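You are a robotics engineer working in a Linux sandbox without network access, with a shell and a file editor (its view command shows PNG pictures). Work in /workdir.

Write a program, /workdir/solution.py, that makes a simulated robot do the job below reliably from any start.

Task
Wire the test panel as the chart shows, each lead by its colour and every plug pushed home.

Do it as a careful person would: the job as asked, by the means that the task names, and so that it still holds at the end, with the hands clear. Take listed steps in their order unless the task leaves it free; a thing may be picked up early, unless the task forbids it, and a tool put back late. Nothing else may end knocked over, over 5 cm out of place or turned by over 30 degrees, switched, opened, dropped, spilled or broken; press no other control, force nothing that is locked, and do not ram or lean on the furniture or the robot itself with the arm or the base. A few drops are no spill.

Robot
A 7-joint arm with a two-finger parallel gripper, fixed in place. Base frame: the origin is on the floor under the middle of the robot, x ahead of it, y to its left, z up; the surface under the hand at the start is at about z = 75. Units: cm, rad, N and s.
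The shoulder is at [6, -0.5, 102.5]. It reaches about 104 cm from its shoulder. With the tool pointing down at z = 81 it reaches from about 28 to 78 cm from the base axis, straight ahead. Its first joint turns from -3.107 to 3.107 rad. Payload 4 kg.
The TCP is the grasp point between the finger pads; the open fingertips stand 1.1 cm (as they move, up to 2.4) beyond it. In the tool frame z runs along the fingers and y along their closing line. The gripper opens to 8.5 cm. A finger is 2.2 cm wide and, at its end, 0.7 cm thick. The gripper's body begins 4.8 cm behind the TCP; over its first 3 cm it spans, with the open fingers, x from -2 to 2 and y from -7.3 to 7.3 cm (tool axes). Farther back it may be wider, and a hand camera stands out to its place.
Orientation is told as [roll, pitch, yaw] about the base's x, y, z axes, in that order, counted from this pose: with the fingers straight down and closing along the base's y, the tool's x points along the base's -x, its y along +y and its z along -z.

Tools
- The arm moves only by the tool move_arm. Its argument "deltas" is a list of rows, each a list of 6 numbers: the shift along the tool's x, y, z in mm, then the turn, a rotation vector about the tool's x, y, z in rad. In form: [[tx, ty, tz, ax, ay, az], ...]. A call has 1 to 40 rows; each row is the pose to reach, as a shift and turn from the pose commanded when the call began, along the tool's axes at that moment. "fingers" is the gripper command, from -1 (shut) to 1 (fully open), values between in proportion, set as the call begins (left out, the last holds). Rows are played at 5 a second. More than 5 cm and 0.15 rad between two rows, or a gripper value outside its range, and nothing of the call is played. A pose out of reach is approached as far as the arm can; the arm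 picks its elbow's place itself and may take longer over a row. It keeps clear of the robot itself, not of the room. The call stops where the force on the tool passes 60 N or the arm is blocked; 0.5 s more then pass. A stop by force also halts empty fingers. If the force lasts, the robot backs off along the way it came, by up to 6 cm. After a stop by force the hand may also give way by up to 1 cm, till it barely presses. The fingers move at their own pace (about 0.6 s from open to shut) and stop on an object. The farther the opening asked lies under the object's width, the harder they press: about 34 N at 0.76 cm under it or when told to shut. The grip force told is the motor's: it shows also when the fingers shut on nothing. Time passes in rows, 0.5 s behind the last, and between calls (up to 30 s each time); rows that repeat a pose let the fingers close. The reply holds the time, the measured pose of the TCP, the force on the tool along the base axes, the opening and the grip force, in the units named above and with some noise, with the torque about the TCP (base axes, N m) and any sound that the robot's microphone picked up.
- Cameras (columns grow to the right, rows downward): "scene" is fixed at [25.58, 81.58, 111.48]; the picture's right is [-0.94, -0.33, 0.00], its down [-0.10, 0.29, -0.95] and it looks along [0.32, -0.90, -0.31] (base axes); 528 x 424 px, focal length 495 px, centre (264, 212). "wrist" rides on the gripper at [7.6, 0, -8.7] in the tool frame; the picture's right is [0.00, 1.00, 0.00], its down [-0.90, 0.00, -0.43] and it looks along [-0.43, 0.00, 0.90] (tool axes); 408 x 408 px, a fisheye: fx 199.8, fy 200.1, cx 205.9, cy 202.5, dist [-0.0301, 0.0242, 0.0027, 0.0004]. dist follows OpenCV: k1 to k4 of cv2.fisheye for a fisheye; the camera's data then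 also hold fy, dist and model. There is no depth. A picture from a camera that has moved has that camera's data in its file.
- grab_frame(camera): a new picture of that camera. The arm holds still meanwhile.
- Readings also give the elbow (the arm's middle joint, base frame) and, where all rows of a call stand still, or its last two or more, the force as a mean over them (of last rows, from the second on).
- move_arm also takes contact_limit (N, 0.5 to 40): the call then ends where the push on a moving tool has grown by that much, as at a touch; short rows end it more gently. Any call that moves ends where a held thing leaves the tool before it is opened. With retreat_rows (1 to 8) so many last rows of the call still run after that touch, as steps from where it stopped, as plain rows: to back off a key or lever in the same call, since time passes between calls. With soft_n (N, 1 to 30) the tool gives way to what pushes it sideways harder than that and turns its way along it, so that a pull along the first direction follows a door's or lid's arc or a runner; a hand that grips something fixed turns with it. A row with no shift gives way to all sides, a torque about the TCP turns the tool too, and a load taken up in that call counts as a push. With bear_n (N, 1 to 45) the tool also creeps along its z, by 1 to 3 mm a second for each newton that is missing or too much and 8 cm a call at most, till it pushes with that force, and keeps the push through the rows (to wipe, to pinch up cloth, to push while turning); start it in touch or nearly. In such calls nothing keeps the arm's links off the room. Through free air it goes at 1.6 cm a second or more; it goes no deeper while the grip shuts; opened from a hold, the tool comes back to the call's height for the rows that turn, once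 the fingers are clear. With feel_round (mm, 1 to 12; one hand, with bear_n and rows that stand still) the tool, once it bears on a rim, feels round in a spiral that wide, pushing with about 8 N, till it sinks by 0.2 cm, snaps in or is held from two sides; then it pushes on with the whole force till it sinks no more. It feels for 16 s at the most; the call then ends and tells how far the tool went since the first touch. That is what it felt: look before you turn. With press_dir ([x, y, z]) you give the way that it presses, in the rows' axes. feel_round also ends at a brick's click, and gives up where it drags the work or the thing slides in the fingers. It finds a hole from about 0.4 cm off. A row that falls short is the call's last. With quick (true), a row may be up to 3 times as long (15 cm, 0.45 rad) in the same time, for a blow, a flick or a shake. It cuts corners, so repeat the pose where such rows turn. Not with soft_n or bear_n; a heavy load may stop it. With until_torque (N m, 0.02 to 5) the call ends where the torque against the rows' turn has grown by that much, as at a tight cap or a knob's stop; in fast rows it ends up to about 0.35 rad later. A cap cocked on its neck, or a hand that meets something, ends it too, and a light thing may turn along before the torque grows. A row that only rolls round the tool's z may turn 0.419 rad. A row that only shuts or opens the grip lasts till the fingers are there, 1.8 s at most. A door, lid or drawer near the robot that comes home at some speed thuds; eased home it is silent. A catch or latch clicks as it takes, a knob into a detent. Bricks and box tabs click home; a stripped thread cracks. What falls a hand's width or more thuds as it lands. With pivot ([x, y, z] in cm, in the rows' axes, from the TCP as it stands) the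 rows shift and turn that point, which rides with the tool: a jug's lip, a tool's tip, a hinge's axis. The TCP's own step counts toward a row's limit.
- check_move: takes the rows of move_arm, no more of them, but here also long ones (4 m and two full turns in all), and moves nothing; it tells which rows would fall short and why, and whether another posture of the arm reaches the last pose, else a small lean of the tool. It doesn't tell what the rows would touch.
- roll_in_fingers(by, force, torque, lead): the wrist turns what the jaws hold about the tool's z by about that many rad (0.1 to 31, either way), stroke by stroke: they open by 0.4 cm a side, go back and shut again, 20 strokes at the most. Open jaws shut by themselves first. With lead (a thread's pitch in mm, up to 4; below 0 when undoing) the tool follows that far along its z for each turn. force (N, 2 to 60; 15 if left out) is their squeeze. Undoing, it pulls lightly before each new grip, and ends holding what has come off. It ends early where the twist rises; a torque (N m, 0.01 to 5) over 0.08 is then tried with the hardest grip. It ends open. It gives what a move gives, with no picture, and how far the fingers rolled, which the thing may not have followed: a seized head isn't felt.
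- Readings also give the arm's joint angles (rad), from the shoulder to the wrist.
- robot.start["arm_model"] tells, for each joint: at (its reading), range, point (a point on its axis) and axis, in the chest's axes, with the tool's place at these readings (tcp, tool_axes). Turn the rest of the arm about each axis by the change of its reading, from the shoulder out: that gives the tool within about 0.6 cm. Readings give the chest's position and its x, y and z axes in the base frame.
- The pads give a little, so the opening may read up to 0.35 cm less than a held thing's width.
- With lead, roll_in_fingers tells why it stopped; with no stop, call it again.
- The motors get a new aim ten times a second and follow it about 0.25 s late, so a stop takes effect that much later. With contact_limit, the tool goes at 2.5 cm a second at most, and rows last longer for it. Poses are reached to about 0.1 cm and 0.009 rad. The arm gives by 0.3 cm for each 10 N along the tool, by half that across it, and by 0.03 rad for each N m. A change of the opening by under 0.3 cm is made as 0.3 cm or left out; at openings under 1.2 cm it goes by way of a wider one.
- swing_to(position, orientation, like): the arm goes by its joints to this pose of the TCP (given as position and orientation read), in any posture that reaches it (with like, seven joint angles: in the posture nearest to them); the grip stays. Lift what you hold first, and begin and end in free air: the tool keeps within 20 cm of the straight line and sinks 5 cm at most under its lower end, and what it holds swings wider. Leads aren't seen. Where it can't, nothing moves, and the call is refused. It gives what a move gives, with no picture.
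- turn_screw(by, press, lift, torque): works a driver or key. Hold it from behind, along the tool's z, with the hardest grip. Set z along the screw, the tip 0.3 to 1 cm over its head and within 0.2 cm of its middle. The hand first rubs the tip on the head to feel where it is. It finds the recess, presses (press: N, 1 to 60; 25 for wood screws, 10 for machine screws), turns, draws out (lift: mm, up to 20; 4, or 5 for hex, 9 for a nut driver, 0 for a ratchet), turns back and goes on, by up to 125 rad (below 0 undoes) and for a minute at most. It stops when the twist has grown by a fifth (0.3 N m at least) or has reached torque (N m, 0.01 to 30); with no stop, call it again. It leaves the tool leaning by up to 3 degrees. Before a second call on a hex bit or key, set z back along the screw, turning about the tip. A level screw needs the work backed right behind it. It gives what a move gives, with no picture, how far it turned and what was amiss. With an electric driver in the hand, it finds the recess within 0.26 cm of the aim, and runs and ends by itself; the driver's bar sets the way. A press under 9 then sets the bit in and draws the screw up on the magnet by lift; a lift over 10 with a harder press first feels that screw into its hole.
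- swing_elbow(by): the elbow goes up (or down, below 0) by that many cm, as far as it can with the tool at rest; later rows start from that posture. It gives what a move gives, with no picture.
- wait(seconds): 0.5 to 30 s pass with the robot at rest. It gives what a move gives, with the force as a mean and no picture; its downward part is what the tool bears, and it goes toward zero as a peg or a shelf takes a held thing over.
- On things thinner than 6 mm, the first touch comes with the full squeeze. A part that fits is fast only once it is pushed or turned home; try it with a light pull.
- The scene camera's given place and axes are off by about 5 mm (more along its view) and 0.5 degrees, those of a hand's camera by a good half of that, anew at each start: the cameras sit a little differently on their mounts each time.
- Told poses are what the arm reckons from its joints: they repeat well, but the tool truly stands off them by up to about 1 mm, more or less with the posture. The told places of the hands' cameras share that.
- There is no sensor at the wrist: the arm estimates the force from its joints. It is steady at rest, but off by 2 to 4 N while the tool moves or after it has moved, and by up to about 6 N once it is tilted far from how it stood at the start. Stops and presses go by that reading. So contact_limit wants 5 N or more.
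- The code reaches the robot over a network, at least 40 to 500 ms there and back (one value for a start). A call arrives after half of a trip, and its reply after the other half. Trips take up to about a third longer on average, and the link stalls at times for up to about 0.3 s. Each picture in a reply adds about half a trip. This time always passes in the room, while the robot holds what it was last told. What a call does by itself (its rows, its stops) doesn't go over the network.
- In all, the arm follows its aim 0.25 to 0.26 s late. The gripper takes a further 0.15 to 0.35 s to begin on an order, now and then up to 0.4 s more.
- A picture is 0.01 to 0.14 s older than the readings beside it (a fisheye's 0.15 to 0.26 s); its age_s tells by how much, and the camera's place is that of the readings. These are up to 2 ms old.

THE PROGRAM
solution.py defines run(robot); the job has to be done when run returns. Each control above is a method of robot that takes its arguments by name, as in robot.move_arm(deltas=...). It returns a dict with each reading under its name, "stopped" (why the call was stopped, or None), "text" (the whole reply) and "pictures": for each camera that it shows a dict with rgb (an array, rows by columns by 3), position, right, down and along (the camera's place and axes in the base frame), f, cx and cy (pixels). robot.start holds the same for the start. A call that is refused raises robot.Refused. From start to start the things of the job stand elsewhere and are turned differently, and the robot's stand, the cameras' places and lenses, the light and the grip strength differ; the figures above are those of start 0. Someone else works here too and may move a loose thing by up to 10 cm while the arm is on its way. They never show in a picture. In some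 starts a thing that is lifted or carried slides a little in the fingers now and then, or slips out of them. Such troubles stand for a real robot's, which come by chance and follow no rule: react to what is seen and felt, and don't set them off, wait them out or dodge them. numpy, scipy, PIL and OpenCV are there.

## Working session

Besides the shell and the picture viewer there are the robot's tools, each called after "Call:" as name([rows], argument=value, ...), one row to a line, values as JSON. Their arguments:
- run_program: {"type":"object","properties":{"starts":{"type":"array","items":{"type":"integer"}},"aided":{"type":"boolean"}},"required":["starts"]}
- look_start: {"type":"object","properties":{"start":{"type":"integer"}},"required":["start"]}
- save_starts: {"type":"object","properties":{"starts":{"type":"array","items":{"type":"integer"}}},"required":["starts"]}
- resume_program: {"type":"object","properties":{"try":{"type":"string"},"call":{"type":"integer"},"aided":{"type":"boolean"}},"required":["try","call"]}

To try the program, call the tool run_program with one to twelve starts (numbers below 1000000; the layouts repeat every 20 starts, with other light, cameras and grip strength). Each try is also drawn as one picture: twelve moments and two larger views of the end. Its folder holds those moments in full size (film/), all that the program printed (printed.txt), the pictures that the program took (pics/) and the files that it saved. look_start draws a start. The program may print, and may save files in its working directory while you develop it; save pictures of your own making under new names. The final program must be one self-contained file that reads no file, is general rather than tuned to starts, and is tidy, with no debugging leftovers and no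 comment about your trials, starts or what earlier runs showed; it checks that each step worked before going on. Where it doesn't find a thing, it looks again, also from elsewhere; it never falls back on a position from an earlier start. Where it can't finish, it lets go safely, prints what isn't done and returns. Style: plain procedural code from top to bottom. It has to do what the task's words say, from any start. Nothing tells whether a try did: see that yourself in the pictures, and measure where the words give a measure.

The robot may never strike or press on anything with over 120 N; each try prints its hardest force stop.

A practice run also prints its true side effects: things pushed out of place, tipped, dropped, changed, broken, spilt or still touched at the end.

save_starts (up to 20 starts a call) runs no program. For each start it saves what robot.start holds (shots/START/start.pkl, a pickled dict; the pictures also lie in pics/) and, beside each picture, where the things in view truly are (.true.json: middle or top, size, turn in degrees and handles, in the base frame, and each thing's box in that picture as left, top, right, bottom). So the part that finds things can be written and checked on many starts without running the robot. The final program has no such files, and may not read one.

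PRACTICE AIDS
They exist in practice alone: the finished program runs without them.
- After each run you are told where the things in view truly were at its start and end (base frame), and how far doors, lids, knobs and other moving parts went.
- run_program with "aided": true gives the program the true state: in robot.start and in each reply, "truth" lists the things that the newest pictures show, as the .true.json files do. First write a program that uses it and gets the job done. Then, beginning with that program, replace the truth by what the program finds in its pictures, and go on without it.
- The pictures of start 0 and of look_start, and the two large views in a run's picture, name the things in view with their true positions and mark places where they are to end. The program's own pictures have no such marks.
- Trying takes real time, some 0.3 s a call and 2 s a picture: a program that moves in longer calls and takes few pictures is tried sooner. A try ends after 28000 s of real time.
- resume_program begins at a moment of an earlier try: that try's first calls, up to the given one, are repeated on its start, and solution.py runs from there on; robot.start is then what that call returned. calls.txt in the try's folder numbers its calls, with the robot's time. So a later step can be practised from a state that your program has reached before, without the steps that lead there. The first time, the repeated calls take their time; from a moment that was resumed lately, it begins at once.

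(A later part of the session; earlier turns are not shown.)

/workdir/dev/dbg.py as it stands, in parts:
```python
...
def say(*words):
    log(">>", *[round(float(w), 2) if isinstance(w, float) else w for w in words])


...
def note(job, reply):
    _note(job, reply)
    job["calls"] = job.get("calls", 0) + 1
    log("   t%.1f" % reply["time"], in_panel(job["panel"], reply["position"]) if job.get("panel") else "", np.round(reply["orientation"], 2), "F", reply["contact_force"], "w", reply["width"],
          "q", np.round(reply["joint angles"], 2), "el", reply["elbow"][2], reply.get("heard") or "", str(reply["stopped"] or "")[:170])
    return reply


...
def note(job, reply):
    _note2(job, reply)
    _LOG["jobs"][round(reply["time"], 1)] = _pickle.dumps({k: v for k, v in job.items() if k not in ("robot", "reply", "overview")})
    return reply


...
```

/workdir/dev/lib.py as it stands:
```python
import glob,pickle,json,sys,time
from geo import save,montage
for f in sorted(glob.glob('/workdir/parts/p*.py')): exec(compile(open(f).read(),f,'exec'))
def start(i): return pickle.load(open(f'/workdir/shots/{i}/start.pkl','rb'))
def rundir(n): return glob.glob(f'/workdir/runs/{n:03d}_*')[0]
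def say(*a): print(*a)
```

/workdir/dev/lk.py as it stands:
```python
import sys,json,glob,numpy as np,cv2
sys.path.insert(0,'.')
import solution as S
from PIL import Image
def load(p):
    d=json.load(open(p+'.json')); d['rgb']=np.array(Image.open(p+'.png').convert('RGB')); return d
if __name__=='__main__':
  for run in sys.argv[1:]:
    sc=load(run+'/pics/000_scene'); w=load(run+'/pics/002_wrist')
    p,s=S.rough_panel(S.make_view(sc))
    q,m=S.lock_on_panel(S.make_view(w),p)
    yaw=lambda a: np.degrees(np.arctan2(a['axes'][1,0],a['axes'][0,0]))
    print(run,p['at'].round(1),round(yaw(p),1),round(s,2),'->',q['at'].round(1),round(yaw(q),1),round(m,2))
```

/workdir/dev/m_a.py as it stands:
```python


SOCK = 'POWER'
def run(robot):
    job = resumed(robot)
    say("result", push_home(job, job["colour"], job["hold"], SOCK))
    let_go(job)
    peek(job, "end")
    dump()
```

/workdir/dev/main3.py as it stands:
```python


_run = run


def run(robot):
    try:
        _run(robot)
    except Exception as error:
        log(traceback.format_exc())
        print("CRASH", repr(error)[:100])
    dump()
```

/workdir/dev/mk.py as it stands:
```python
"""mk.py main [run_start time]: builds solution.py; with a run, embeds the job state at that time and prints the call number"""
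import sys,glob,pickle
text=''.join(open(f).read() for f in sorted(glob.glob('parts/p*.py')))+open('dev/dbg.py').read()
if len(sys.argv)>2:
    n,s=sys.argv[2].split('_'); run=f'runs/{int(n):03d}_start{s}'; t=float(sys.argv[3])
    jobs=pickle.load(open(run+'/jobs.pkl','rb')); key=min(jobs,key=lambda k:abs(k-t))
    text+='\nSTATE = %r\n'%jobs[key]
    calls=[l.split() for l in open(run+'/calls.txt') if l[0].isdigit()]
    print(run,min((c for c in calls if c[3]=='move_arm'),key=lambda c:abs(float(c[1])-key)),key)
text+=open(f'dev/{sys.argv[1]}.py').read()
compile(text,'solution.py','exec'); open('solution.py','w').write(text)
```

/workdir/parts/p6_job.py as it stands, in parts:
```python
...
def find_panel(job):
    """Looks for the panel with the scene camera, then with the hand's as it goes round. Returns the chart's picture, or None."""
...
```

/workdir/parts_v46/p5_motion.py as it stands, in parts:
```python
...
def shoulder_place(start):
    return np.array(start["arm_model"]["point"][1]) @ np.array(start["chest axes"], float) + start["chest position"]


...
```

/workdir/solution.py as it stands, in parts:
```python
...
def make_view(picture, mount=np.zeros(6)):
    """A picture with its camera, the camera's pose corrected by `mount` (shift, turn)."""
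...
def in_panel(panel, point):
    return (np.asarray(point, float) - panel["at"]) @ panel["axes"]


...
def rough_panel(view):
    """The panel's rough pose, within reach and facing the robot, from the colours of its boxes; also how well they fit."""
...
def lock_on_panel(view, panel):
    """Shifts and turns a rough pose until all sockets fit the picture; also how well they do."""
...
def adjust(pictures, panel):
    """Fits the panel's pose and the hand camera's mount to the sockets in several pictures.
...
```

View /workdir/runs/053_start114/film.png

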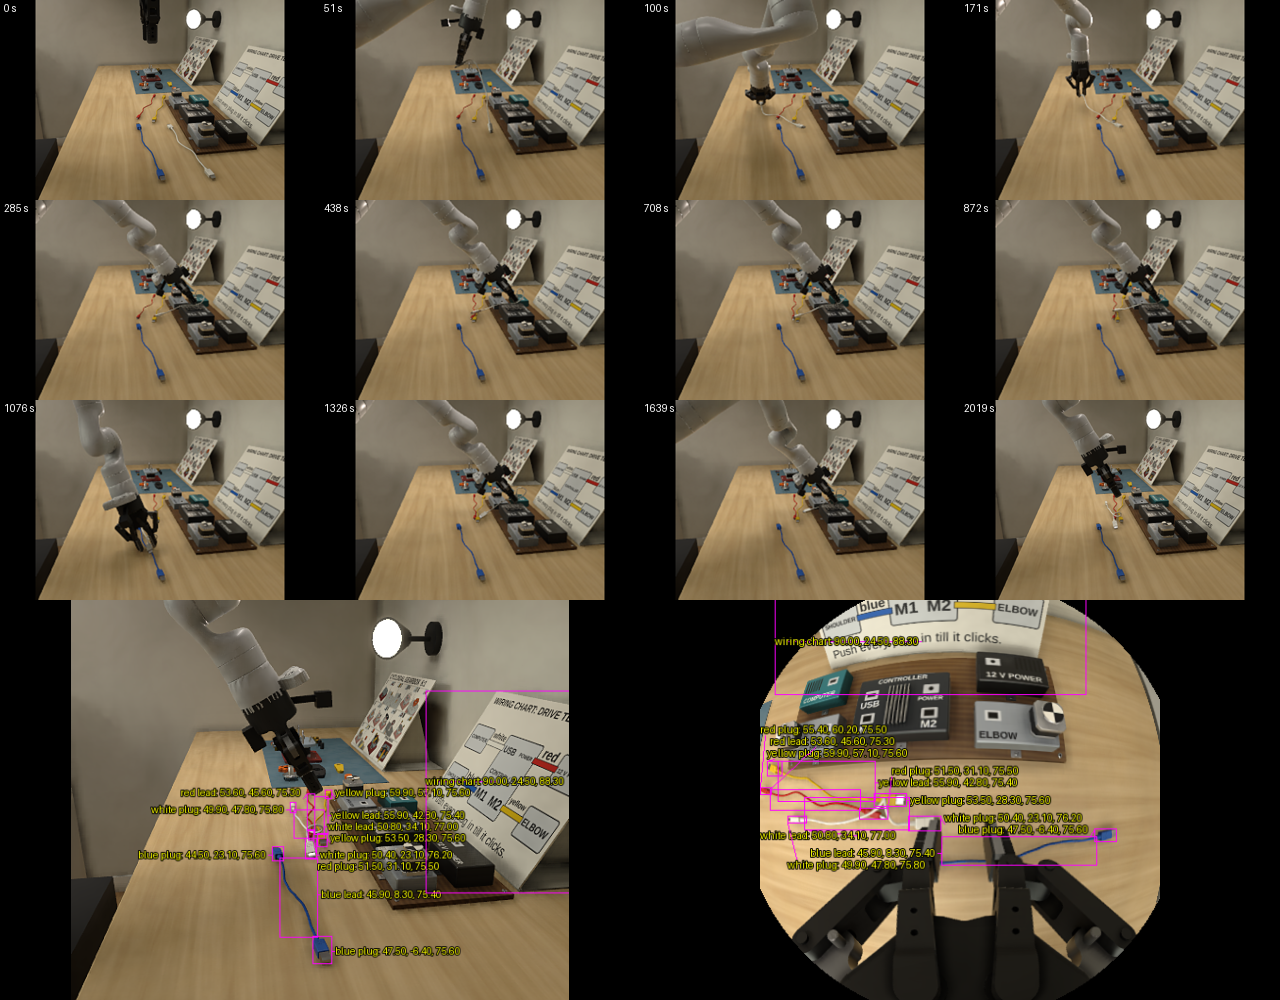

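```bash
cd /workdir && cat dev/dbg.py; cat dev/pq.sh dev/pl.sh; head -c 600 dev/sm.py; ls runs/053_start114/pics | wc -l; sed -n 1,140p runs/053_start114/calls.txt | awk '{printf "%s:%s:%s ", $1,$2,substr($4,1,1)} END{print ""}'
```

```text
# ---- development only
import pickle as _pickle, re, traceback
_LOG = {"shots": [], "events": [], "truth": []}
_look, _note = look, note
_FILE = open("log.txt", "w")
np.set_printoptions(precision=2, suppress=True, linewidth=200)


def log(*words):
    print(*words, file=_FILE, flush=True)


def say(*words):
    log(">>", *[round(float(w), 2) if isinstance(w, float) else w for w in words])


def _keep(job, c, reply):
    c = dict(c); c["truth"] = reply.get("truth"); c["pose"] = job["tool"]; c["gains"] = job.get("gains")
    c["width"] = job["reply"]["width"]; c["mount"] = job["mount"]; c["panel"] = job.get("panel"); c["time"] = job["reply"]["time"]
    _LOG["shots"].append(c); _LOG["truth"] = reply.get("truth") or []
    job["calls"] = job.get("calls", 0) + 1
    return c


def look(job):
    reply = job["robot"].grab_frame(camera="wrist")
    c = _keep(job, reply["pictures"]["wrist"], reply)
    log(">> [shot %d]" % (len(_LOG["shots"]) - 1))
    view = make_view(c, job["mount"]); view["n"] = len(_LOG["shots"]) - 1
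    return view


def peek(job, tag):
    reply = job["robot"].grab_frame(camera="scene")
    _keep(job, reply["pictures"]["scene"], reply)
    h = np.degrees(np.arctan2(job["panel"]["axes"][1, 0], job["panel"]["axes"][0, 0]))
    say("[scene %d]" % (len(_LOG["shots"]) - 1), tag, "t%.0f" % job["reply"]["time"], *["%s y%d t%d;" % (in_panel(job["panel"], t["centre"]).round(1), (t["yaw"] - h + 90) % 180 - 90, t["tilt"])
        for t in _LOG["truth"] if t["name"] == job.get("colour", "") + " plug"])


def roll_of(pose):
    return int((np.degrees(Rotation.from_matrix(pose[1]).as_euler("xyz")[0]) + 90) % 180 - 90)


def report(job, colour, pose, tag, *more):
    L = PLUGS[colour]; c = place_points(pose, [(L["tip"][0] - L["grip"][0] - SLEEVE) / 2, 0, 0])
    ts = [t for t in _LOG["truth"] if t["name"] == colour + " plug"]
    _LOG["events"].append((tag, colour, pose, len(_LOG["shots"]) - 1))
    text = ""
    if ts:
        t = min(ts, key=lambda t: np.linalg.norm(c - t["centre"]))
        yaw = np.degrees(np.arctan2(pose[1][1, 1], pose[1][0, 1]))
        text = "err(d,w,n) %s yaw %.1f tilt %.1f" % ((c - t["centre"]) @ pose[1], (yaw - t["yaw"] + 90) % 180 - 90, np.degrees(np.arccos(abs(pose[1][2, 0]))) - t["tilt"])
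    say("  " + tag, in_panel(job["panel"], c).round(1), "rpy", np.degrees(Rotation.from_matrix(job["panel"]["axes"].T @ pose[1]).as_euler("xyz")).round(0) if abs(pose[1][2, 0]) < 0.99 else "", text, *more)


def note(job, reply):
    _note(job, reply)
    job["calls"] = job.get("calls", 0) + 1
    log("   t%.1f" % reply["time"], in_panel(job["panel"], reply["position"]) if job.get("panel") else "", np.round(reply["orientation"], 2), "F", reply["contact_force"], "w", reply["width"],
          "q", np.round(reply["joint angles"], 2), "el", reply["elbow"][2], reply.get("heard") or "", str(reply["stopped"] or "")[:170])
    return reply


def dump():
    _pickle.dump(_LOG["shots"], open("shots.pkl", "wb"))
    _pickle.dump(_LOG["events"], open("events.pkl", "wb"))
    _pickle.dump(_LOG["jobs"], open("jobs.pkl", "wb"))


_LOG["jobs"] = {}
_note2 = note


def note(job, reply):
    _note2(job, reply)
    _LOG["jobs"][round(reply["time"], 1)] = _pickle.dumps({k: v for k, v in job.items() if k not in ("robot", "reply", "overview")})
    return reply


def resumed(robot):
    job = _pickle.loads(STATE); job["robot"] = robot; job["overview"] = []
    note(job, robot.move_arm(deltas=[[0] * 6]))
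    return job


def check_hold(job, colour, hold):
    job["hold"] = hold
    view = look(job)
    report(job, colour, (place_points(job["tool"], hold[0]), job["tool"][1] @ hold[1]), "held", job["reply"]["width"])
#!/bin/bash
# pq.sh RUN_START SHOT SOCKET: resumes push_home at that shot
n=${1%_*}; s=${1#*_}; t=$(grep -a -B1 "\[shot $2\]" $(printf "runs/%03d_start%s" $n $s)/log.txt | head -1 | sed 's/ *t\([0-9.]*\).*/\1/')
(echo; echo; echo "SOCK = '$3'"; cat dev/m_q.py) > dev/m_a.py; python3 dev/mk.py m_a $1 $t
#!/bin/bash
r=$(ls -d runs/* | tail -1); grep -a ">>" $r/log.txt | grep -av "shot" | sed 's/>>   held .*err(d,w,n)/   err/; s/set()//' | cut -c1-200
"""sm.py RUN starts: one token per attempt. Shot number, a/b = first/second plug, then what happened"""
import sys,re
for s in sys.argv[2:]:
    t=open(f'runs/{int(sys.argv[1]):03d}_start{s}/log.txt').read(); parts=t.split('>> ===== '); out=[]; col=None; shot=0
    for k,p in enumerate(parts[1:]):
        sh=re.findall(r'>> \[(?:shot|scene) (\d+)',parts[k]); shot=int(sh[-1]) if sh else shot
        p,_,chk=p.partition('>> shares')
        c=p.split()[0]; w=[]
        if c!=col: out.append('\n  '+c[:3].upper()+':'); col=c
        f=re.findall(r'faces \[(.*?)\] rpy \[(.*?)\]',p); two="['" in p.s142
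1:3.5:m 2:3.5:g 3:8.3:m 4:8.4:g 5:9.8:m 6:9.8:g 7:10.7:m 8:10.8:g 9:11.6:m 10:11.7:g 11:12.5:m 12:12.6:g 13:15.9:m 14:17.4:m 15:17.4:g 16:19.1:m 17:19.2:g 18:21.4:m 19:21.4:g 20:24.5:m 21:24.6:g 22:27.1:c 23:30.7:m 24:30.8:g 25:32.1:m 26:33.9:m 27:35.1:m 28:37.1:m 29:39.7:m 30:41.0:m 31:43.8:m 32:45.5:m 33:46.2:m 34:48.3:m 35:50.2:m 36:51.0:m 37:53.8:m 38:55.6:m 39:57.6:m 40:59.2:m 41:62.4:m 42:62.5:g 43:66.1:m 44:66.2:g 45:70.3:m 46:70.4:g 47:71.4:m 48:71.5:g 49:73.7:c 50:76.9:m 51:77.0:g 52:78.3:m 53:80.3:m 54:81.4:m 55:82.8:m 56:84.0:m 57:85.2:m 58:87.2:m 59:88.5:m 60:89.5:m 61:90.9:m 62:91.7:m 63:92.7:m 64:94.7:m 65:95.7:m 66:98.5:m 67:100.1:m 68:102.1:m 69:103.7:m 70:105.1:m 71:111.1:s 72:113.3:m 73:113.4:g 74:117.2:m 75:117.3:g 76:122.4:m 77:122.5:g 78:125.0:m 79:125.0:g 80:132.1:m 81:132.2:g 82:134.8:m 83:134.9:g 84:141.5:m 85:141.6:g 86:146.6:m 87:149.8:m 88:149.8:g 89:152.2:c 90:157.0:m 91:161.8:m 92:161.9:g 93:163.2:m 94:165.2:m 95:166.6:m 96:168.0:m 97:170.0:m 98:171.3:m 99:173.6:m 100:178.8:m 101:182.7:m 102:184.5:m 103:186.5:m 104:188.1:m 105:192.1:m 106:192.1:g 107:196.1:m 108:196.2:g 109:201.2:m 110:201.2:g 111:203.7:m 112:203.8:g 113:205.6:c 114:208.8:m 115:208.8:g 116:210.2:m 117:211.9:m 118:213.4:m 119:214.6:m 120:216.8:m 121:218.2:m 122:225.0:m 123:230.6:m 124:232.4:m 125:233.6:m 126:236.7:m 127:238.2:m 128:239.4:m 129:242.5:m 130:243.9:m 131:245.1:m 132:247.8:m 133:249.2:m 134:250.4:m 135:252.8:m 136:254.2:m 137:255.4:m 138:258.2:m 139:259.6:m 140:260.8:m 
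```

```bash
cd /workdir && cat > dev/lk3.py <<'EOF'
import sys,json,glob,numpy as np,cv2
sys.path.insert(0,'.'); sys.path.insert(0,'dev')
import solution as S
from lk import load
np.set_printoptions(precision=2,suppress=True,linewidth=200)
for run in sys.argv[1:]:
    fs=sorted(glob.glob(run+'/pics/*_wrist.png'))[1:7]
    pics=[load(f[:-4]) for f in fs]
    p,s=S.rough_panel(S.make_view(load(run+'/pics/000_scene')))
    q,m=S.lock_on_panel(S.make_view(pics[0]),p)
    panel,mount,count,err=S.adjust(pics,q)
    print(run,panel['at'],'%.2f'%np.degrees(np.arctan2(panel['axes'][1,0],panel['axes'][0,0])),mount,count,'%.2f'%err)
    if len(sys.argv)<4:
        for f,c in zip(fs,pics): print('   ',f[-13:],S.in_panel(panel,c['position']),np.array(c['along'])@panel['axes'])
EOF
python3 dev/lk3.py runs/053_start114 runs/045_start14; python3 dev/lk3.py runs/053_start11[0-35-9]; grep -a "^   t" runs/045_start14/log.txt | head -8 | cut -c1-200
```

```text
runs/053_start114 [66.54 27.08 78.93] 0.38 [ 0.18 -0.66  0.13 -0.01  0.01  0.  ] 44 0.16
    002_wrist.png [-17.37  -0.87  27.38] [ 0.68 -0.01 -0.74]
    005_wrist.png [-11.04  -0.73  12.33] [ 0.86  0.01 -0.5 ]
    007_wrist.png [-10.28   0.85  13.75] [ 0.78 -0.2  -0.59]
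    009_wrist.png [-10.36   0.88  13.72] [ 0.78 -0.21 -0.59]
    011_wrist.png [-10.32   0.84  13.85] [ 0.77 -0.22 -0.6 ]
    013_wrist.png [-10.32   0.84  13.84] [ 0.77 -0.22 -0.6 ]
runs/045_start14 [66.53 26.88 79.4 ] 0.04 [ 0.02  0.15 -0.2  -0.   -0.   -0.  ] 37 0.12
    002_wrist.png [-18.44   2.21  27.  ] [ 0.68  0.   -0.73]
    005_wrist.png [-11.33   0.09  11.76] [ 0.86  0.   -0.5 ]
    007_wrist.png [-0.23 -0.2  19.61] [-0.   -0.43 -0.9 ]
    010_wrist.png [-0.57  0.19 18.56] [-0.43  0.   -0.9 ]
    012_wrist.png [-1.25  0.12 18.34] [ 0.11  0.01 -0.99]
    015_wrist.png [-0.26  0.55 19.65] [ 0.    0.43 -0.9 ]
runs/053_start110 [66.58 16.83 79.47] 0.15 [ 0.06 -0.01  0.15 -0.    0.   -0.  ] 36 0.10
runs/053_start111 [ 21.73 -61.57  79.44] -89.98 [ 0.14  0.05 -0.45 -0.   -0.   -0.  ] 36 0.10
runs/053_start112 [66.58 16.89 79.52] 0.19 [-0.41 -0.11  0.5  -0.   -0.   -0.  ] 37 0.11
runs/053_start113 [66.56 16.77 79.47] -0.01 [-0.07 -0.21  0.1   0.   -0.    0.  ] 35 0.09
runs/053_start115 [71.58  6.79 79.39] 0.05 [ 0.03  0.04  0.23 -0.   -0.   -0.01] 38 0.11
runs/053_start116 [66.59 21.72 79.46] 0.22 [ 0.09  0.22  0.32 -0.   -0.   -0.  ] 36 0.10
runs/053_start117 [66.59 16.76 79.41] 0.18 [ 0.   -0.    0.13 -0.    0.   -0.01] 37 0.08
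runs/053_start118 [ 21.8  -61.6   79.44] -89.97 [ 0.27 -0.   -0.02 -0.   -0.01  0.  ] 36 0.10
runs/053_start119 [ 21.8  -61.59  79.47] -89.80 [ 0.08 -0.31  0.06  0.    0.   -0.01] 33 0.08
   t0.0  [0. 0. 0.] F [0.0, 0.0, 0.0] w 8.51 q [-0.67  0.37 -1.36  1.53  0.36  1.53  2.45] el 141.9  
   t3.1 [-6.04  0.03 21.04] [ 0.  -0.3 -0. ] F [0.3, -0.9, 0.3] w 8.51 q [ 0.11  0.72 -0.96  1.29  0.84  1.27  2.05] el 134.52  
   t6.9 [ 0.07 -0.05  8.96] [-0.  -0.6  0. ] F [-0.2, -1.8, 0.7] w 8.51 q [ 0.16  0.82 -0.7   1.57  1.35  0.8   1.61] el 131.39  
   t10.9 [ 0.01 -8.   11.01] [-0.    0.   -1.57] F [0.1, 0.5, 0.3] w 8.51 q [ 0.06  0.98 -0.69  0.9   0.56  1.41  0.99] el 126.12  
   t14.7 [-8.01  0.06  9.95] [0.   0.   3.14] F [-0.5, -0.2, 0.5] w 8.51 q [ 0.31  0.82 -0.35  1.16  0.27  1.21 -0.66] el 131.39  
   t17.0 [-2.98 -0.01  7.05] [-0.    0.55 -3.14] F [-0.2, -0.2, -0.8] w 8.51 q [ 0.61  0.69  0.06  1.66  0.68  0.4  -1.16] el 135.0  
   t20.8 [ 0.01  7.97 11.01] [-0.    0.    1.57] F [0.4, -0.6, -0.1] w 8.51 q [ 0.53  1.14  0.02  0.38 -0.02  1.62 -2.1 ] el 119.92  
   t26.8 [-25.03  17.98  16.05] [-0.   -0.   -3.14] F [-0.6, 0.6, 0.5] w 2.96 q [ 0.74  0.72 -0.32  1.14  0.22  1.31 -1.04] el 134.19  
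```

```bash
cd /workdir && cat > dev/main9.py <<'EOF'


def run(robot):
    job = {"robot": robot, "shoulder": shoulder_place(robot.start), "mount": np.zeros(6), "heard": set(),
           "seated": set(), "tried": np.zeros(3), "width": 3.0, "rng": np.random.default_rng(0)}
    note(job, robot.start)
    view = find_panel(job)
    print("found", bool(view), job["panel"] and np.round(job["panel"]["at"], 2), np.round(job["reply"]["joint angles"], 2))
EOF
python3 dev/mk.py main9
```

```text
(no output)
```

Call:
run_program(starts=[114], aided=true)

```text
start 114: the program ran to its end; ended at 13 s after 12 calls; force stops 0; side effects: none; picture: runs/054_start114/film.png
truly, at the start (base frame, cm): blue lead middle [45.9, 8.3, 75.4]; blue plug middle [44.4, 23.1, 75.6], turned 6.0 degrees; blue plug middle [47.5, -6.4, 75.6], turned 6.0 degrees; yellow lead middle [55.5, 42.9, 75.4]; yellow plug middle [59.9, 57.1, 75.6], turned -18.0 degrees; yellow plug middle [51.0, 28.8, 75.6], turned -17.0 degrees; white lead middle [57.6, 6.9, 75.3]; white plug middle [55.7, 21.4, 75.4], turned 8.0 degrees; white plug middle [59.7, -7.6, 75.4], turned 8.0 degrees; red lead middle [50.3, 46.4, 75.3]; red plug middle [55.3, 60.2, 75.5], turned -20.0 degrees; red plug middle [45.1, 32.7, 75.5], turned -20.0 degrees
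truly, at the end (base frame, cm): blue lead middle [45.9, 8.3, 75.4]; blue plug middle [44.4, 23.1, 75.6], turned 6.0 degrees; blue plug middle [47.5, -6.4, 75.6], turned 6.0 degrees; yellow lead middle [55.5, 42.9, 75.4]; yellow plug middle [59.9, 57.1, 75.6], turned -18.0 degrees; yellow plug middle [51.0, 28.8, 75.6], turned -17.0 degrees; white lead middle [57.6, 6.9, 75.3]; white plug middle [55.7, 21.4, 75.4], turned 8.0 degrees; white plug middle [59.7, -7.6, 75.4], turned 8.0 degrees; red lead middle [50.3, 46.4, 75.3]; red plug middle [55.3, 60.2, 75.5], turned -20.0 degrees; red plug middle [45.1, 32.7, 75.5], turned -20.0 degrees; wiring chart middle [90.0, 24.5, 88.3], turned -91.0 degrees
found True [66.52 27.12 78.99] [ 3.06 -1.29  1.59  1.44  1.79  1.61  1.52]
```

```bash
cd /workdir && cat $(ls -d runs/* | tail -1)/log.txt | cut -c1-330; python3 -c "
import pickle; s=pickle.load(open('shots/200/start.pkl','rb')); print(s['arm_model'])"; cat dev/ik.py | head -60
```

```text
   t0.0  [0. 0. 0.] F [0.0, 0.0, 0.0] w 8.53 q [ 2.22 -0.75  1.37  1.52  0.75  1.74  2.38] el 133.59  
   t3.2 [-5.99  0.01 21.01] [ 0.  -0.3  0. ] F [3.5, -2.5, -1.8] w 8.53 q [ 3.01 -0.85  1.8   1.36  1.1   1.42  1.98] el 130.62  
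>> [shot 0]
   t8.8 [-0.01 -0.08  8.98] [ 0.   -0.6   0.02] F [2.3, -1.7, 0.9] w 8.53 q [ 3.05 -0.99  2.03  1.63  1.62  1.05  1.58] el 126.09  
>> [shot 1]
   t10.2 [ 0.02 -1.44  9.34] [ 0.01 -0.5  -0.25] F [2.1, -1.5, -1.1] w 8.53 q [ 3.06 -1.29  1.58  1.45  1.79  1.6   1.54] el 114.69  
>> [shot 2]
   t11.2 [-0.04 -1.57  9.29] [ 0.   -0.5  -0.27] F [2.0, 0.0, 0.6] w 8.53 q [ 3.06 -1.29  1.59  1.45  1.79  1.61  1.52] el 114.8  
>> [shot 3]
   t12.1 [ 0.01 -1.65  9.32] [ 0.   -0.5  -0.28] F [2.8, 0.0, 0.4] w 8.53 q [ 3.06 -1.29  1.59  1.44  1.79  1.61  1.52] el 114.79  
>> [shot 4]
   t13.0 [ 0.01 -1.65  9.33] [ 0.   -0.5  -0.28] F [2.9, 0.1, 0.4] w 8.53 q [ 3.06 -1.29  1.59  1.44  1.79  1.61  1.52] el 114.79  
>> [shot 5]
>> panel [66.52 27.12 78.99] 0.74825734 0.8987643 43 0.1 [1.   1.05 1.14]
{'at': [0.17506, 0.3824, 0.81769, 1.40848, -0.27663, 1.47009, -2.50943], 'range': [[-3.05433, 3.05433], [-2.19911, 2.19911], [-3.05433, 3.05433], [0.03491, 2.53073], [-3.05433, 3.05433], [-2.04204, 2.04204], [-3.05433, 3.05433]], 'point': [[6.0, 0.0, -12.84], [6.09, -0.53, 0.0], [13.94, 0.21, 19.52], [22.02, 2.08, 38.86], [39.07, -9.7, 36.57], [47.57, -15.93, 35.49], [47.55, -15.91, 18.74]], 'axis': [[0.0, 0.0, 1.0], [-0.1741, 0.9847, 0.0], [-0.3675, -0.065, -0.9278], [0.5475, 0.7913, -0.2723], [-0.8013, 0.5895, 0.1019], [0.5925, 0.8056, -0.0006], [0.0014, -0.0003, 1.0]], 'slides': [False, False, False, False, False, False, False], 'tcp': [47.53, -15.91, 4.54], 'tool_axes': [[-1.0, 0.002, 0.0014], [0.002, 1.0, 0.0003], [-0.0014, 0.0003, -1.0]]}
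import sys; sys.path.insert(0,'dev')
from lib import *
def arm(s):
    m=s['arm_model']; A=np.array(s['chest axes'],float); c=np.array(s['chest position'],float)
    return dict(at=np.array(m['at']),P=np.array(m['point'])@A+c,X=np.array(m['axis'])@A,tcp=np.array(m['tcp'])@A+c,R=(np.array(m['tool_axes'])@A).T,rng=np.array(m['range']))
def fk(a,q):
    R=np.eye(3); t=np.zeros(3); pts=[]
    for i in range(7):
        pts.append(R@a['P'][i]+t)
        r=turn(unit(a['X'][i])*(q[i]-a['at'][i])); t=t+R@(a['P'][i]-r@a['P'][i]); R=R@r
    return R@a['tcp']+t,R@a['R'],pts
def ik(a,pose,q0):
    def f(q):
        p,R,pts=fk(a,q); return np.r_[p-pose[0],30*turn_between(R,pose[1]),0.02*(q-q0),0.003*(145-pts[3][2])]
    r=least_squares(f,np.clip(q0,a['rng'][:,0]+.01,a['rng'][:,1]-.01),bounds=a['rng'].T); return r.x,np.linalg.norm(r.fun[:6]),fk(a,r.x)[2][3][2]
if __name__=='__main__':
  np.set_printoptions(precision=2,suppress=True,linewidth=200)
  for st in (0,1,14,6):
    s=start(st); a=arm(s); J=pickle.load(open(f'runs/022_start{st}/jobs.pkl','rb')); job=pickle.loads(J[max(J)]); job['seated']=set()
    print(st,in_panel(job['panel'],job['shoulder']))
    hold=hold_for(np.radians(50),0.8)
    for sock in ('USB','COMPUTER','SHOULDER','M1','M2','ELBOW'):
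      b=np.arctan2(*(job['panel']['at']-job['shoulder'])[1::-1])
      out=[]
      for swings in (range(180,271,15),range(180,89,-15)):
        q=np.array([b+.3,.8,.3,1.7,.5,0,2.3])
        for sw in swings:
            pose=plug_pose(job,hold,np.array(SOCKETS[sock])+[0,0,2],sw,88); q,e,el=ik(a,pose,q)
        out.append('sw%d %s e%.1f el%.0f str%.0f'%(sw,q[4:],e,el,stretch(job,pose)))
      print('  ',sock,*out)
```

```bash
cd /workdir && python3 - <<'EOF'
import pickle,numpy as np
np.set_printoptions(precision=2,suppress=True,linewidth=200)
Q=[]
for n in [k+b for k in range(20) for b in (0,200,220,240,260)]:
    s=pickle.load(open(f'shots/{n}/start.pkl','rb')); q=np.array(s['joint angles']); Q.append(q)
    if q[1]<0.15 or abs(q[2])>1.3 or abs(q[4])>1.0 or q[5]<0 or abs(q[0])>2.2 or abs(q[6])>2.95: print(n,q,np.round(s['position']),s['elbow'])
Q=np.array(Q); print(np.percentile(Q,[0,10,50,90,100],axis=0))
EOF
```

```text
221 [ 2.15 -0.87  1.35  1.66  0.85  1.68  2.35] [ 46.  -3. 103.] [24.33, -25.91, 130.19]
223 [-1.45  0.12  0.01  1.5  -0.    1.52 -1.68] [ 10. -36. 112.] [6.1, -5.1, 144.31]
264 [ 1.02  0.07 -0.02  1.56  0.    1.51  2.11] [ 23.  29. 112.] [8.0, 2.09, 144.5]
7 [-0.63  0.43 -1.33  1.62  0.42  1.43  2.39] [ 41.  11. 106.] [19.11, -10.7, 141.0]
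207 [ 2.23 -0.79  1.35  1.54  0.78  1.75  2.35] [ 46.  -0. 108.] [24.71, -22.59, 132.6]
9 [-0.84  0.64 -1.57  1.45  0.65  1.67  2.48] [ 46.   1. 109.] [21.72, -19.11, 136.61]
271 [-0.86  0.05  0.04  1.59 -0.    1.5  -2.25] [ 27. -26. 111.] [7.01, -1.99, 144.5]
13 [1.18 0.09 0.   1.58 0.   1.48 1.96] [ 19.  32. 110.] [7.9, 3.2, 144.39]
213 [ 2.11 -0.83  1.38  1.65  0.82  1.66  2.41] [ 46.  -5. 103.] [22.7, -25.8, 131.2]
14 [-0.67  0.37 -1.36  1.53  0.36  1.53  2.45] [ 41.  11. 110.] [16.89, -10.0, 141.9]
234 [-2.42 -0.66 -1.44  1.4  -0.67  1.79 -2.29] [ 46.  -5. 111.] [25.0, 18.21, 135.41]
254 [ 1.12  0.08 -0.01  1.6   0.    1.46  2.01] [ 21.  31. 110.] [8.01, 2.89, 144.39]
274 [ 0.56  0.14  0.97  1.58 -0.12  1.48 -2.72] [ 41.  -9. 110.] [12.0, 2.81, 144.01]
255 [-0.79  0.6  -1.53  1.41  0.6   1.68  2.49] [ 46.   2. 110.] [21.51, -17.3, 137.62]
16 [-0.78  0.52 -1.43  1.42  0.51  1.64  2.54] [ 45.   3. 111.] [19.69, -15.01, 139.39]
216 [-0.75  0.65 -1.58  1.46  0.66  1.67  2.38] [ 46.   4. 109.] [23.49, -18.0, 136.3]
17 [ 2.05 -0.58  1.4   1.57  0.57  1.66  2.52] [ 43.  -1. 110.] [17.28, -19.49, 138.02]
257 [ 2.19 -0.88  1.31  1.63  0.86  1.73  2.3 ] [ 46.  -2. 104.] [25.51, -25.42, 129.7]
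219 [-1.51  0.13  0.    1.51 -0.    1.51 -1.63] [  8. -37. 111.] [5.8, -5.4, 144.19]
[[-2.42 -0.88 -1.58  1.24 -0.67  1.2  -2.8 ]
 [-1.53  0.12 -1.14  1.36 -0.2   1.32 -2.51]
 [-0.19  0.29 -0.    1.45  0.    1.45  1.96]
 [ 1.03  0.49  0.72  1.61  0.5   1.59  2.52]
 [ 2.23  0.65  1.4   1.73  0.86  1.79  2.69]]
```

```bash
cd /workdir && cp -r parts parts_v47 && (cat <<'EOF'


def peek(job, tag):
    say("peek", tag)


def check_hold(job, colour, hold):
    say("held", job["reply"]["width"])
EOF
cat dev/main3.py) > dev/main3q.py && python3 dev/mk.py main3q
```

```text
(no output)
```

Call:
run_program(starts=[115], aided=true)

```text
start 115: the program ran to its end; ended at 2041 s after 860 calls; force stops 0; side effects: none; picture: runs/055_start115/film.png
truly, at the start (base frame, cm): blue lead middle [57.5, -19.8, 75.4]; blue plug middle [57.2, -4.9, 75.6], turned 2.0 degrees; blue plug middle [58.1, -34.6, 75.6], turned 2.0 degrees; yellow lead middle [54.4, 26.7, 75.4]; yellow plug middle [54.6, 41.5, 75.6], turned -1.0 degrees; yellow plug middle [54.2, 11.9, 75.6], turned -1.0 degrees; white lead middle [60.1, -8.4, 75.3]; white plug middle [61.3, 6.2, 75.4], turned -5.0 degrees; white plug middle [59.6, -23.1, 75.4], turned 0.0 degrees; red lead middle [51.6, 19.0, 75.3]; red plug middle [51.5, 33.7, 75.5], turned 0.0 degrees; red plug middle [51.6, 4.3, 75.5], turned 0.0 degrees
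truly, at the end (base frame, cm): blue lead middle [73.1, 15.6, 84.4]; blue plug middle [69.6, 11.3, 80.6], turned 90.0 degrees; blue plug middle [69.6, 19.7, 79.9], turned 90.0 degrees; yellow lead middle [45.9, -0.3, 75.8]; yellow plug middle [44.1, 11.6, 76.0], turned -113.0 degrees; yellow plug middle [42.0, -14.5, 75.7], turned -129.0 degrees; white lead middle [76.8, 14.3, 83.4]; white plug middle [73.6, 11.3, 80.9], turned 89.0 degrees; white plug middle [79.2, 20.7, 80.3], turned 90.0 degrees; red lead middle [76.4, -1.3, 81.8]; red plug middle [79.0, -6.6, 80.9], turned -90.0 degrees; red plug middle [73.7, 2.3, 81.1], turned -75.0 degrees; wiring chart middle [94.9, 10.6, 88.3], turned -91.0 degrees
Not done, no plug in: M2, ELBOW
```

View /workdir/runs/053_start115/film.png

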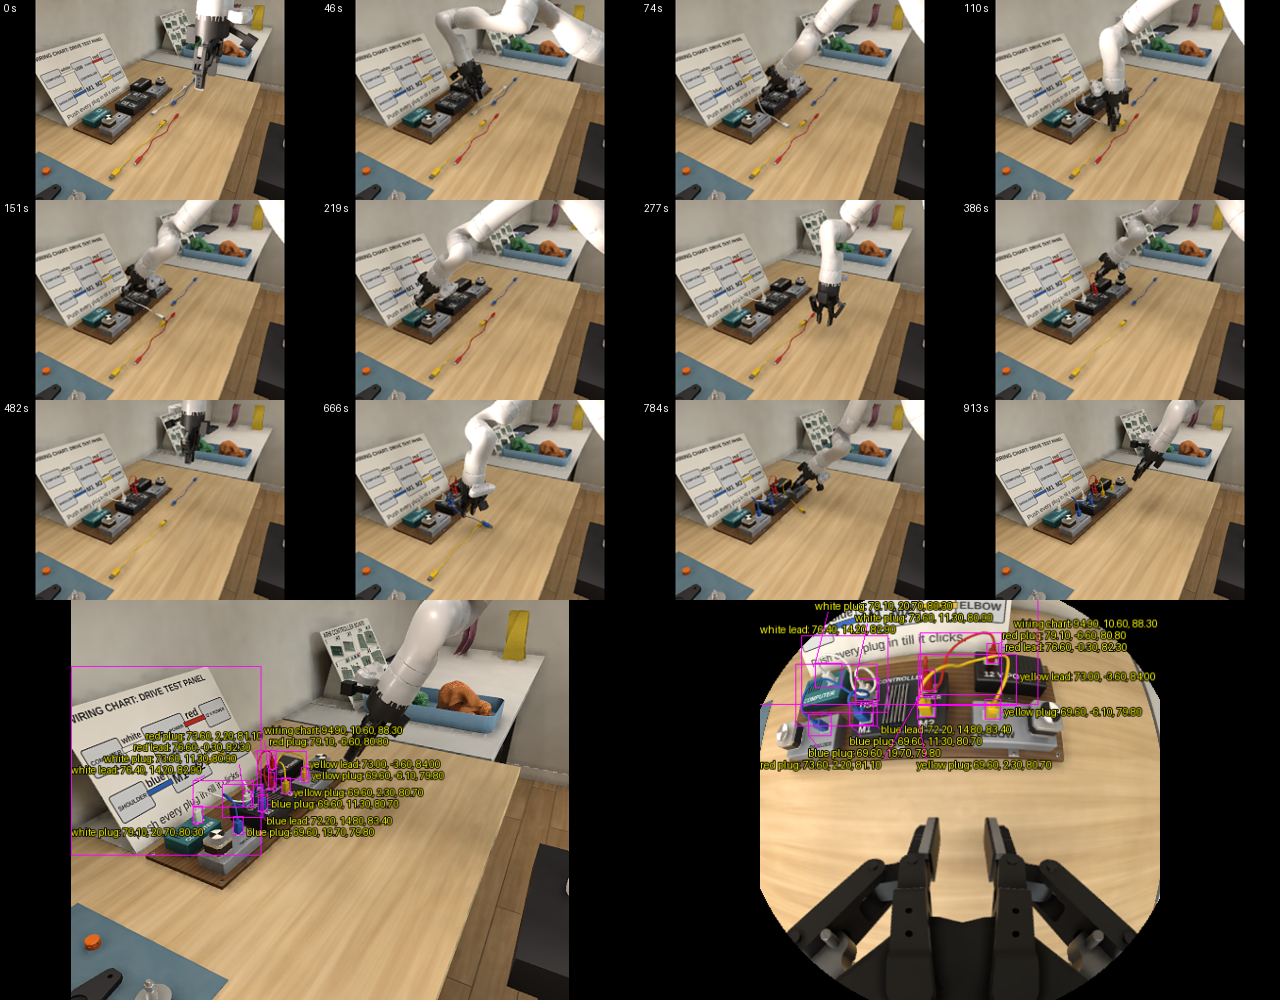

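```bash
cd /workdir && python3 dev/sm.py 55 115; grep -an "=====\|snap\|pop" runs/055_start115/log.txt | cut -c1-110 | sed 's/\[[^]]*\] F.*el [0-9.]*//' | head -70
```

```text
115 
  WHI: #5a T30/7.5-FAIL1!; #10b (-10,9)r117p5h181-noplan; #13b PULL-T30/-3.5-FAIL1!; #13b (-14,2)r1p23h182-FAIL8!; 
  RED: #17a T30/8.0-T26/4-FAIL2!!; #22b (-14,-2)r21p17h176-FAIL2!; 
  BLU: #26a T26/6.5-FAIL1!; #30b (-17,9)r2p4h180-d2-FAIL4!; 
  YEL: #34a T20/15-FAIL1!; #39b (-13,-2)r86p23h166-noplan; #42b PULL-T20/12-T21/3-FAIL54; #42a s; #49a s4; #55a s5; #62a s7; #69a s7; #76a s7; #83a s7; #90a noplan; #96a noplan; #102a noplan; #110a noplan; #118a noplan; #128a s8;
16:>> ===== white 0 []
54:   t93.1 [-0.16  4.5   2.8 ] [ 0.01 -0.72 -0.01] F [2.3, -1.2, 21.6] w 1.61 q [ 0.44  0.8   0.3   1.81  0.1
56:>>   push USB 0 -0.05 [-0.01  0.01  0.05] {'snap'} [7.5  0.69 0.9 ]
61:>> ===== white 1 ['USB']
72:>> ===== white 2 ['USB']
80:   t136.5 [0.67 4.51 4.99] [ 0.  -0.7  0. ] F [1.7, 2.9, -1.4] w 1.61 q [ 0.42  0.76  0.28  1.75  0.44 -0.0
81:>>   pulled [0.52 0.01 1.96] {'snap', 'pop'} 1.61
96:   t167.5 [0.1  4.49 2.97] [ 0.01 -0.72 -0.  ] F [1.9, -1.4, 21.7] w 1.61 q [ 0.47  0.81  0.35  1.8   0.38 
98:>>   push USB 0 -0.03 [-0.02  0.    0.  ] {'snap'} [6.5  0.49 0.4 ]
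103:>> ===== white 3 ['USB']
165:   t277.9 [ 5.57 13.85  2.23] [ 0.01 -0.73  0.  ] F [-0.6, -1.1, 22.4] w 1.61 q [0.54 0.93 0.27 1.49 0.77 
167:>>   push COMPUTER 0 -0.02 [ 0.18 -0.01  0.02] {'snap'} [4.5 1.  1.8]
172:>> ===== red 0 []
231:   t390.3 [-0.05 -4.52  2.95] [ 0.   -0.72  0.  ] F [1.0, 1.2, 19.5] w 1.08 q [ 0.25  0.78  0.3   1.85  0.
233:>>   push POWER 0 0.09 [ 0.01 -0.02  0.23] {'snap'} [4.9 1.9 0.3]
238:>> ===== red 1 ['POWER']
277:   t463.1 [  5.59 -13.43   2.58] [ 0.   -0.72  0.  ] F [3.5, 1.9, 19.4] w 1.13 q [-0.08  0.86  0.09  1.62 
279:>>   push 12 V POWER 0 -0.24 [ 0.07 -0.   -0.34] {'snap'} [6.8  1.39 0.  ]
284:>> ===== blue 0 []
324:   t542.6 [-3.96  4.51  2.83] [-0.   -0.73 -0.  ] F [3.1, 0.7, 22.1] w 1.49 q [-0.01  0.8  -0.42  1.92  2.
326:>>   push M1 0 -0.16 [ 0.01 -0.02  0.11] {'snap'} [8.   2.29 0.6 ]
331:>> ===== blue 1 ['M1']
385:   t640.5 [-4.02 12.84  1.47] [ 0.01 -1.   -0.  ] F [3.4, 0.6, 22.7] w 1.49 q [ 1.21  1.29  1.13  2.02  0.
387:>>   rock SHOULDER 0 -0.20 [ 0.27 -0.05 -0.29] {'snap'} [3.9 1.4 0.9]
392:>> ===== yellow 0 []
432:   t718.3 [ -3.92 -12.91   2.05] [-0.01 -0.72  0.01] F [3.5, 3.6, 19.6] w 1.49 q [-0.04  0.75  0.15  1.97 
434:>>   push ELBOW 0 -0.12 [-0.02  0.02  0.1 ] {'snap'} [8.1  1.59 0.  ]
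439:>> ===== yellow 1 ['ELBOW']
450:>> ===== yellow 2 ['ELBOW']
458:   t762.9 [ -3.13 -12.93   4.19] [ 0.  -0.7 -0. ] F [1.1, 1.4, -2.2] w 1.51 q [ 0.04  0.72  0.28  1.92  0.
459:>>   pulled [ 0.54 -0.03  1.93] {'snap', 'pop'} 1.51
722:>> ===== yellow 3 []
766:>> ===== yellow 4 []
809:>> ===== yellow 5 []
852:>> ===== yellow 6 []
900:>> ===== yellow 7 []
946:>> ===== yellow 8 []
992:>> ===== yellow 9 []
1039:>> ===== yellow 10 []
1062:>> ===== yellow 11 []
1084:>> ===== yellow 12 []
1113:>> ===== yellow 13 []
1142:>> ===== yellow 14 []
1176:>> ===== yellow 15 []
```

```bash
cd /workdir && c(){ sed -n "$1" runs/055_start115/log.txt | sed 's/ q \[[^]]*\] el [0-9.]*//' | cut -c1-190; }; c 172,237p
```

```text
>> ===== red 0 []
   t290.7 [-24.53  17.51  15.79] [ 0.    0.   -2.73] F [0.3, 0.6, 0.0] w 3.12  
   t292.8 [-24.94  17.96  15.98] [-0.   -0.   -3.14] F [1.5, 0.6, -1.5] w 3.12  
>> [shot 18]
   t296.9 [-25.21 -18.01  16.08] [0.   0.   3.14] F [1.5, 2.1, -1.5] w 3.07  
>> [shot 19]
>>   spotted red 0.68 [-20.34  -3.26  -3.87]
>>   spotted red 0.63 [-20.    27.8   -3.87]
   t300.8 [-15.72  -3.07   8.3 ] [ 0.   -0.09  2.88] F [1.3, 2.6, -0.9] w 3.12  
>> [shot 20]
   t305.4 [-26.53   8.62   2.6 ] [ 0.   -0.13  1.31] F [1.9, 0.5, -0.5] w 3.12  
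>> [shot 21]
>>   faces [-20.1  -2.4  -4. ] rpy [  4.   1. -96.] err(d,w,n) [-0.07 -0.09 -0.11] yaw 0.1 tilt -0.7 [(3.9, 4, 0.99), (6.3, 40, 0.98)]
>>   plans [0.4, 0.7, 0.8]
>>   plan 0.4 open 2.4 slant 50 up 1.0 stretch 56.51
   t311.1 [-19.89  -0.92   0.98] [0.   0.87 1.47] F [1.9, 0.9, -0.9] w 2.4  
>> [shot 22]
>>   confirm 0.99 0.04 [-0.    0.02 -0.15]
   t312.5 [-19.88  -1.11  -0.99] [0.   0.87 1.47] F [1.6, 2.1, -1.6] w 2.4  
   t314.6 [-19.88  -0.92  -1.93] [0.   0.87 1.47] F [1.0, 4.1, 0.4] w 2.4  
   t316.1 [-19.88  -0.92  -1.92] [0.   0.87 1.47] F [1.0, 4.2, 0.4] w 1.99  
   t317.4 [-19.88  -0.92  -1.92] [0.   0.87 1.47] F [1.0, 4.1, 0.4] w 1.61  
   t319.5 [-19.88  -0.92  -1.92] [0.   0.87 1.47] F [1.1, 4.2, 0.3] w 1.13  
>>   gripped 1.13 short [-0.07  0.02  0.06]
   t321.0 [-19.95  -0.96   2.97] [0.   0.87 1.47] F [1.2, 4.0, -1.2] w 1.13  
>> held 1.13
   t327.1 [-20.06   5.72  22.22] [ 0.    0.   -2.11] F [0.8, 1.8, -1.4] w 1.13  
   t332.8 [-25.97   3.31  24.86] [-0.    0.53 -0.1 ] F [0.6, 2.3, -0.7] w 1.13  
>>   trail (30, 8.0, 5.0, 0.3, 174)
>> peek hang
   t338.8 [ 0.23 -4.41  5.31] [-0.   -0.67  0.  ] F [1.8, 1.3, -1.0] w 1.08  
>> held 1.08
   t340.8 [ 0.12 -5.42  4.61] [ 0.   -0.66  0.  ] F [1.1, 1.8, -2.2] w 1.08  
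   t342.1 [ 0.11 -5.43  4.27] [ 0.   -0.67 -0.  ] F [0.8, 0.9, -2.2] w 1.08  
   t345.1 [ 0.07 -5.32  3.94] [-0.   -0.68 -0.  ] F [0.9, 1.4, -1.0] w 1.08  stopped in row 12: the force on the tool changed by as much as was asked; the commanded pose now lies on the row'
>>   rim 0.11
   t346.9 [ 0.18 -4.55  4.55] [ 0.   -0.65  0.  ] F [3.0, 1.1, -0.9] w 1.08  
   t348.2 [ 0.15 -4.5   4.33] [ 0.   -0.66  0.  ] F [2.1, 0.7, -0.5] w 1.08  
   t352.0 [ 0.17 -4.51  3.48] [ 0.   -0.68  0.  ] F [3.5, 2.8, 0.1] w 1.08  stopped in row 16: the force on the tool changed by as much as was asked; the commanded pose now lies on the row's
>>   prod [-0.02  0.  ] [ 0.06 -0.   -0.34]
   t357.1 [-0.03 -4.52  3.09] [ 0.   -0.73 -0.01] F [0.0, 1.1, 22.3] w 1.13  
   t359.4 [ 0.06 -4.5   3.19] [-0.  -0.7 -0. ] F [6.6, 1.3, 1.7] w 1.08  
>>   push POWER 0 0.19 [ 0.   -0.02  0.31] set() [6.6  1.29 1.7 ]
>> held 1.08
   t361.6 [ 0.27 -4.51  4.71] [-0.   -0.68 -0.  ] F [1.3, 1.3, -1.2] w 1.08  
>>   pulled [ 0.21 -0.01  1.52] set() 1.08
   t366.5 [-21.97  -0.65  24.85] [ 0.    0.39 -0.08] F [1.5, 2.4, -1.0] w 1.08  
>>   trail (26, 4, 4, 2, 175)
>> peek hang
   t372.2 [ 0.09 -4.62  5.28] [-0.   -0.66  0.  ] F [1.4, 1.3, -1.7] w 1.08  
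>> held 1.08
   t374.1 [ 0.12 -5.38  4.61] [-0.   -0.67  0.  ] F [2.4, 2.0, -1.6] w 1.08  
   t375.5 [ 0.24 -5.35  4.33] [ 0.   -0.66 -0.  ] F [1.2, 2.3, -1.5] w 1.08  
   t378.7 [ 0.14 -5.38  3.99] [ 0.01 -0.67 -0.  ] F [1.6, 2.4, -0.3] w 1.08  stopped in row 12: the force on the tool changed by as much as was asked; the commanded pose now lies on the row'
>>   rim 0.15
   t380.4 [ 0.23 -4.48  4.56] [ 0.   -0.66 -0.  ] F [0.9, 0.5, -1.5] w 1.08  
   t381.6 [ 0.13 -4.51  4.29] [-0.01 -0.66  0.  ] F [1.0, 0.7, -2.9] w 1.08  
   t385.1 [ 0.2  -4.5   3.59] [-0.   -0.67  0.  ] F [2.0, 1.5, -1.1] w 1.08  stopped in row 14: the force on the tool changed by as much as was asked; the commanded pose now lies on the row'
>>   prod [-0.02  0.  ] [ 0.06 -0.01 -0.25]
   t390.3 [-0.05 -4.52  2.95] [ 0.   -0.72  0.  ] F [1.0, 1.2, 19.5] w 1.08 snap 
   t392.6 [ 0.07 -4.51  3.12] [-0.  -0.7  0. ] F [4.9, 1.9, 0.3] w 1.08  
>>   push POWER 0 0.09 [ 0.01 -0.02  0.23] {'snap'} [4.9 1.9 0.3]
>> held 1.08
   t394.5 [-0.21 -4.53  2.97] [-0.01 -0.69  0.01] F [2.3, 2.4, -1.7] w 2.33  
   t396.6 [-7.8  -4.53 16.3 ] [-0.01 -0.69  0.01] F [2.1, 0.9, -1.2] w 2.33  
>> peek POWER in
```

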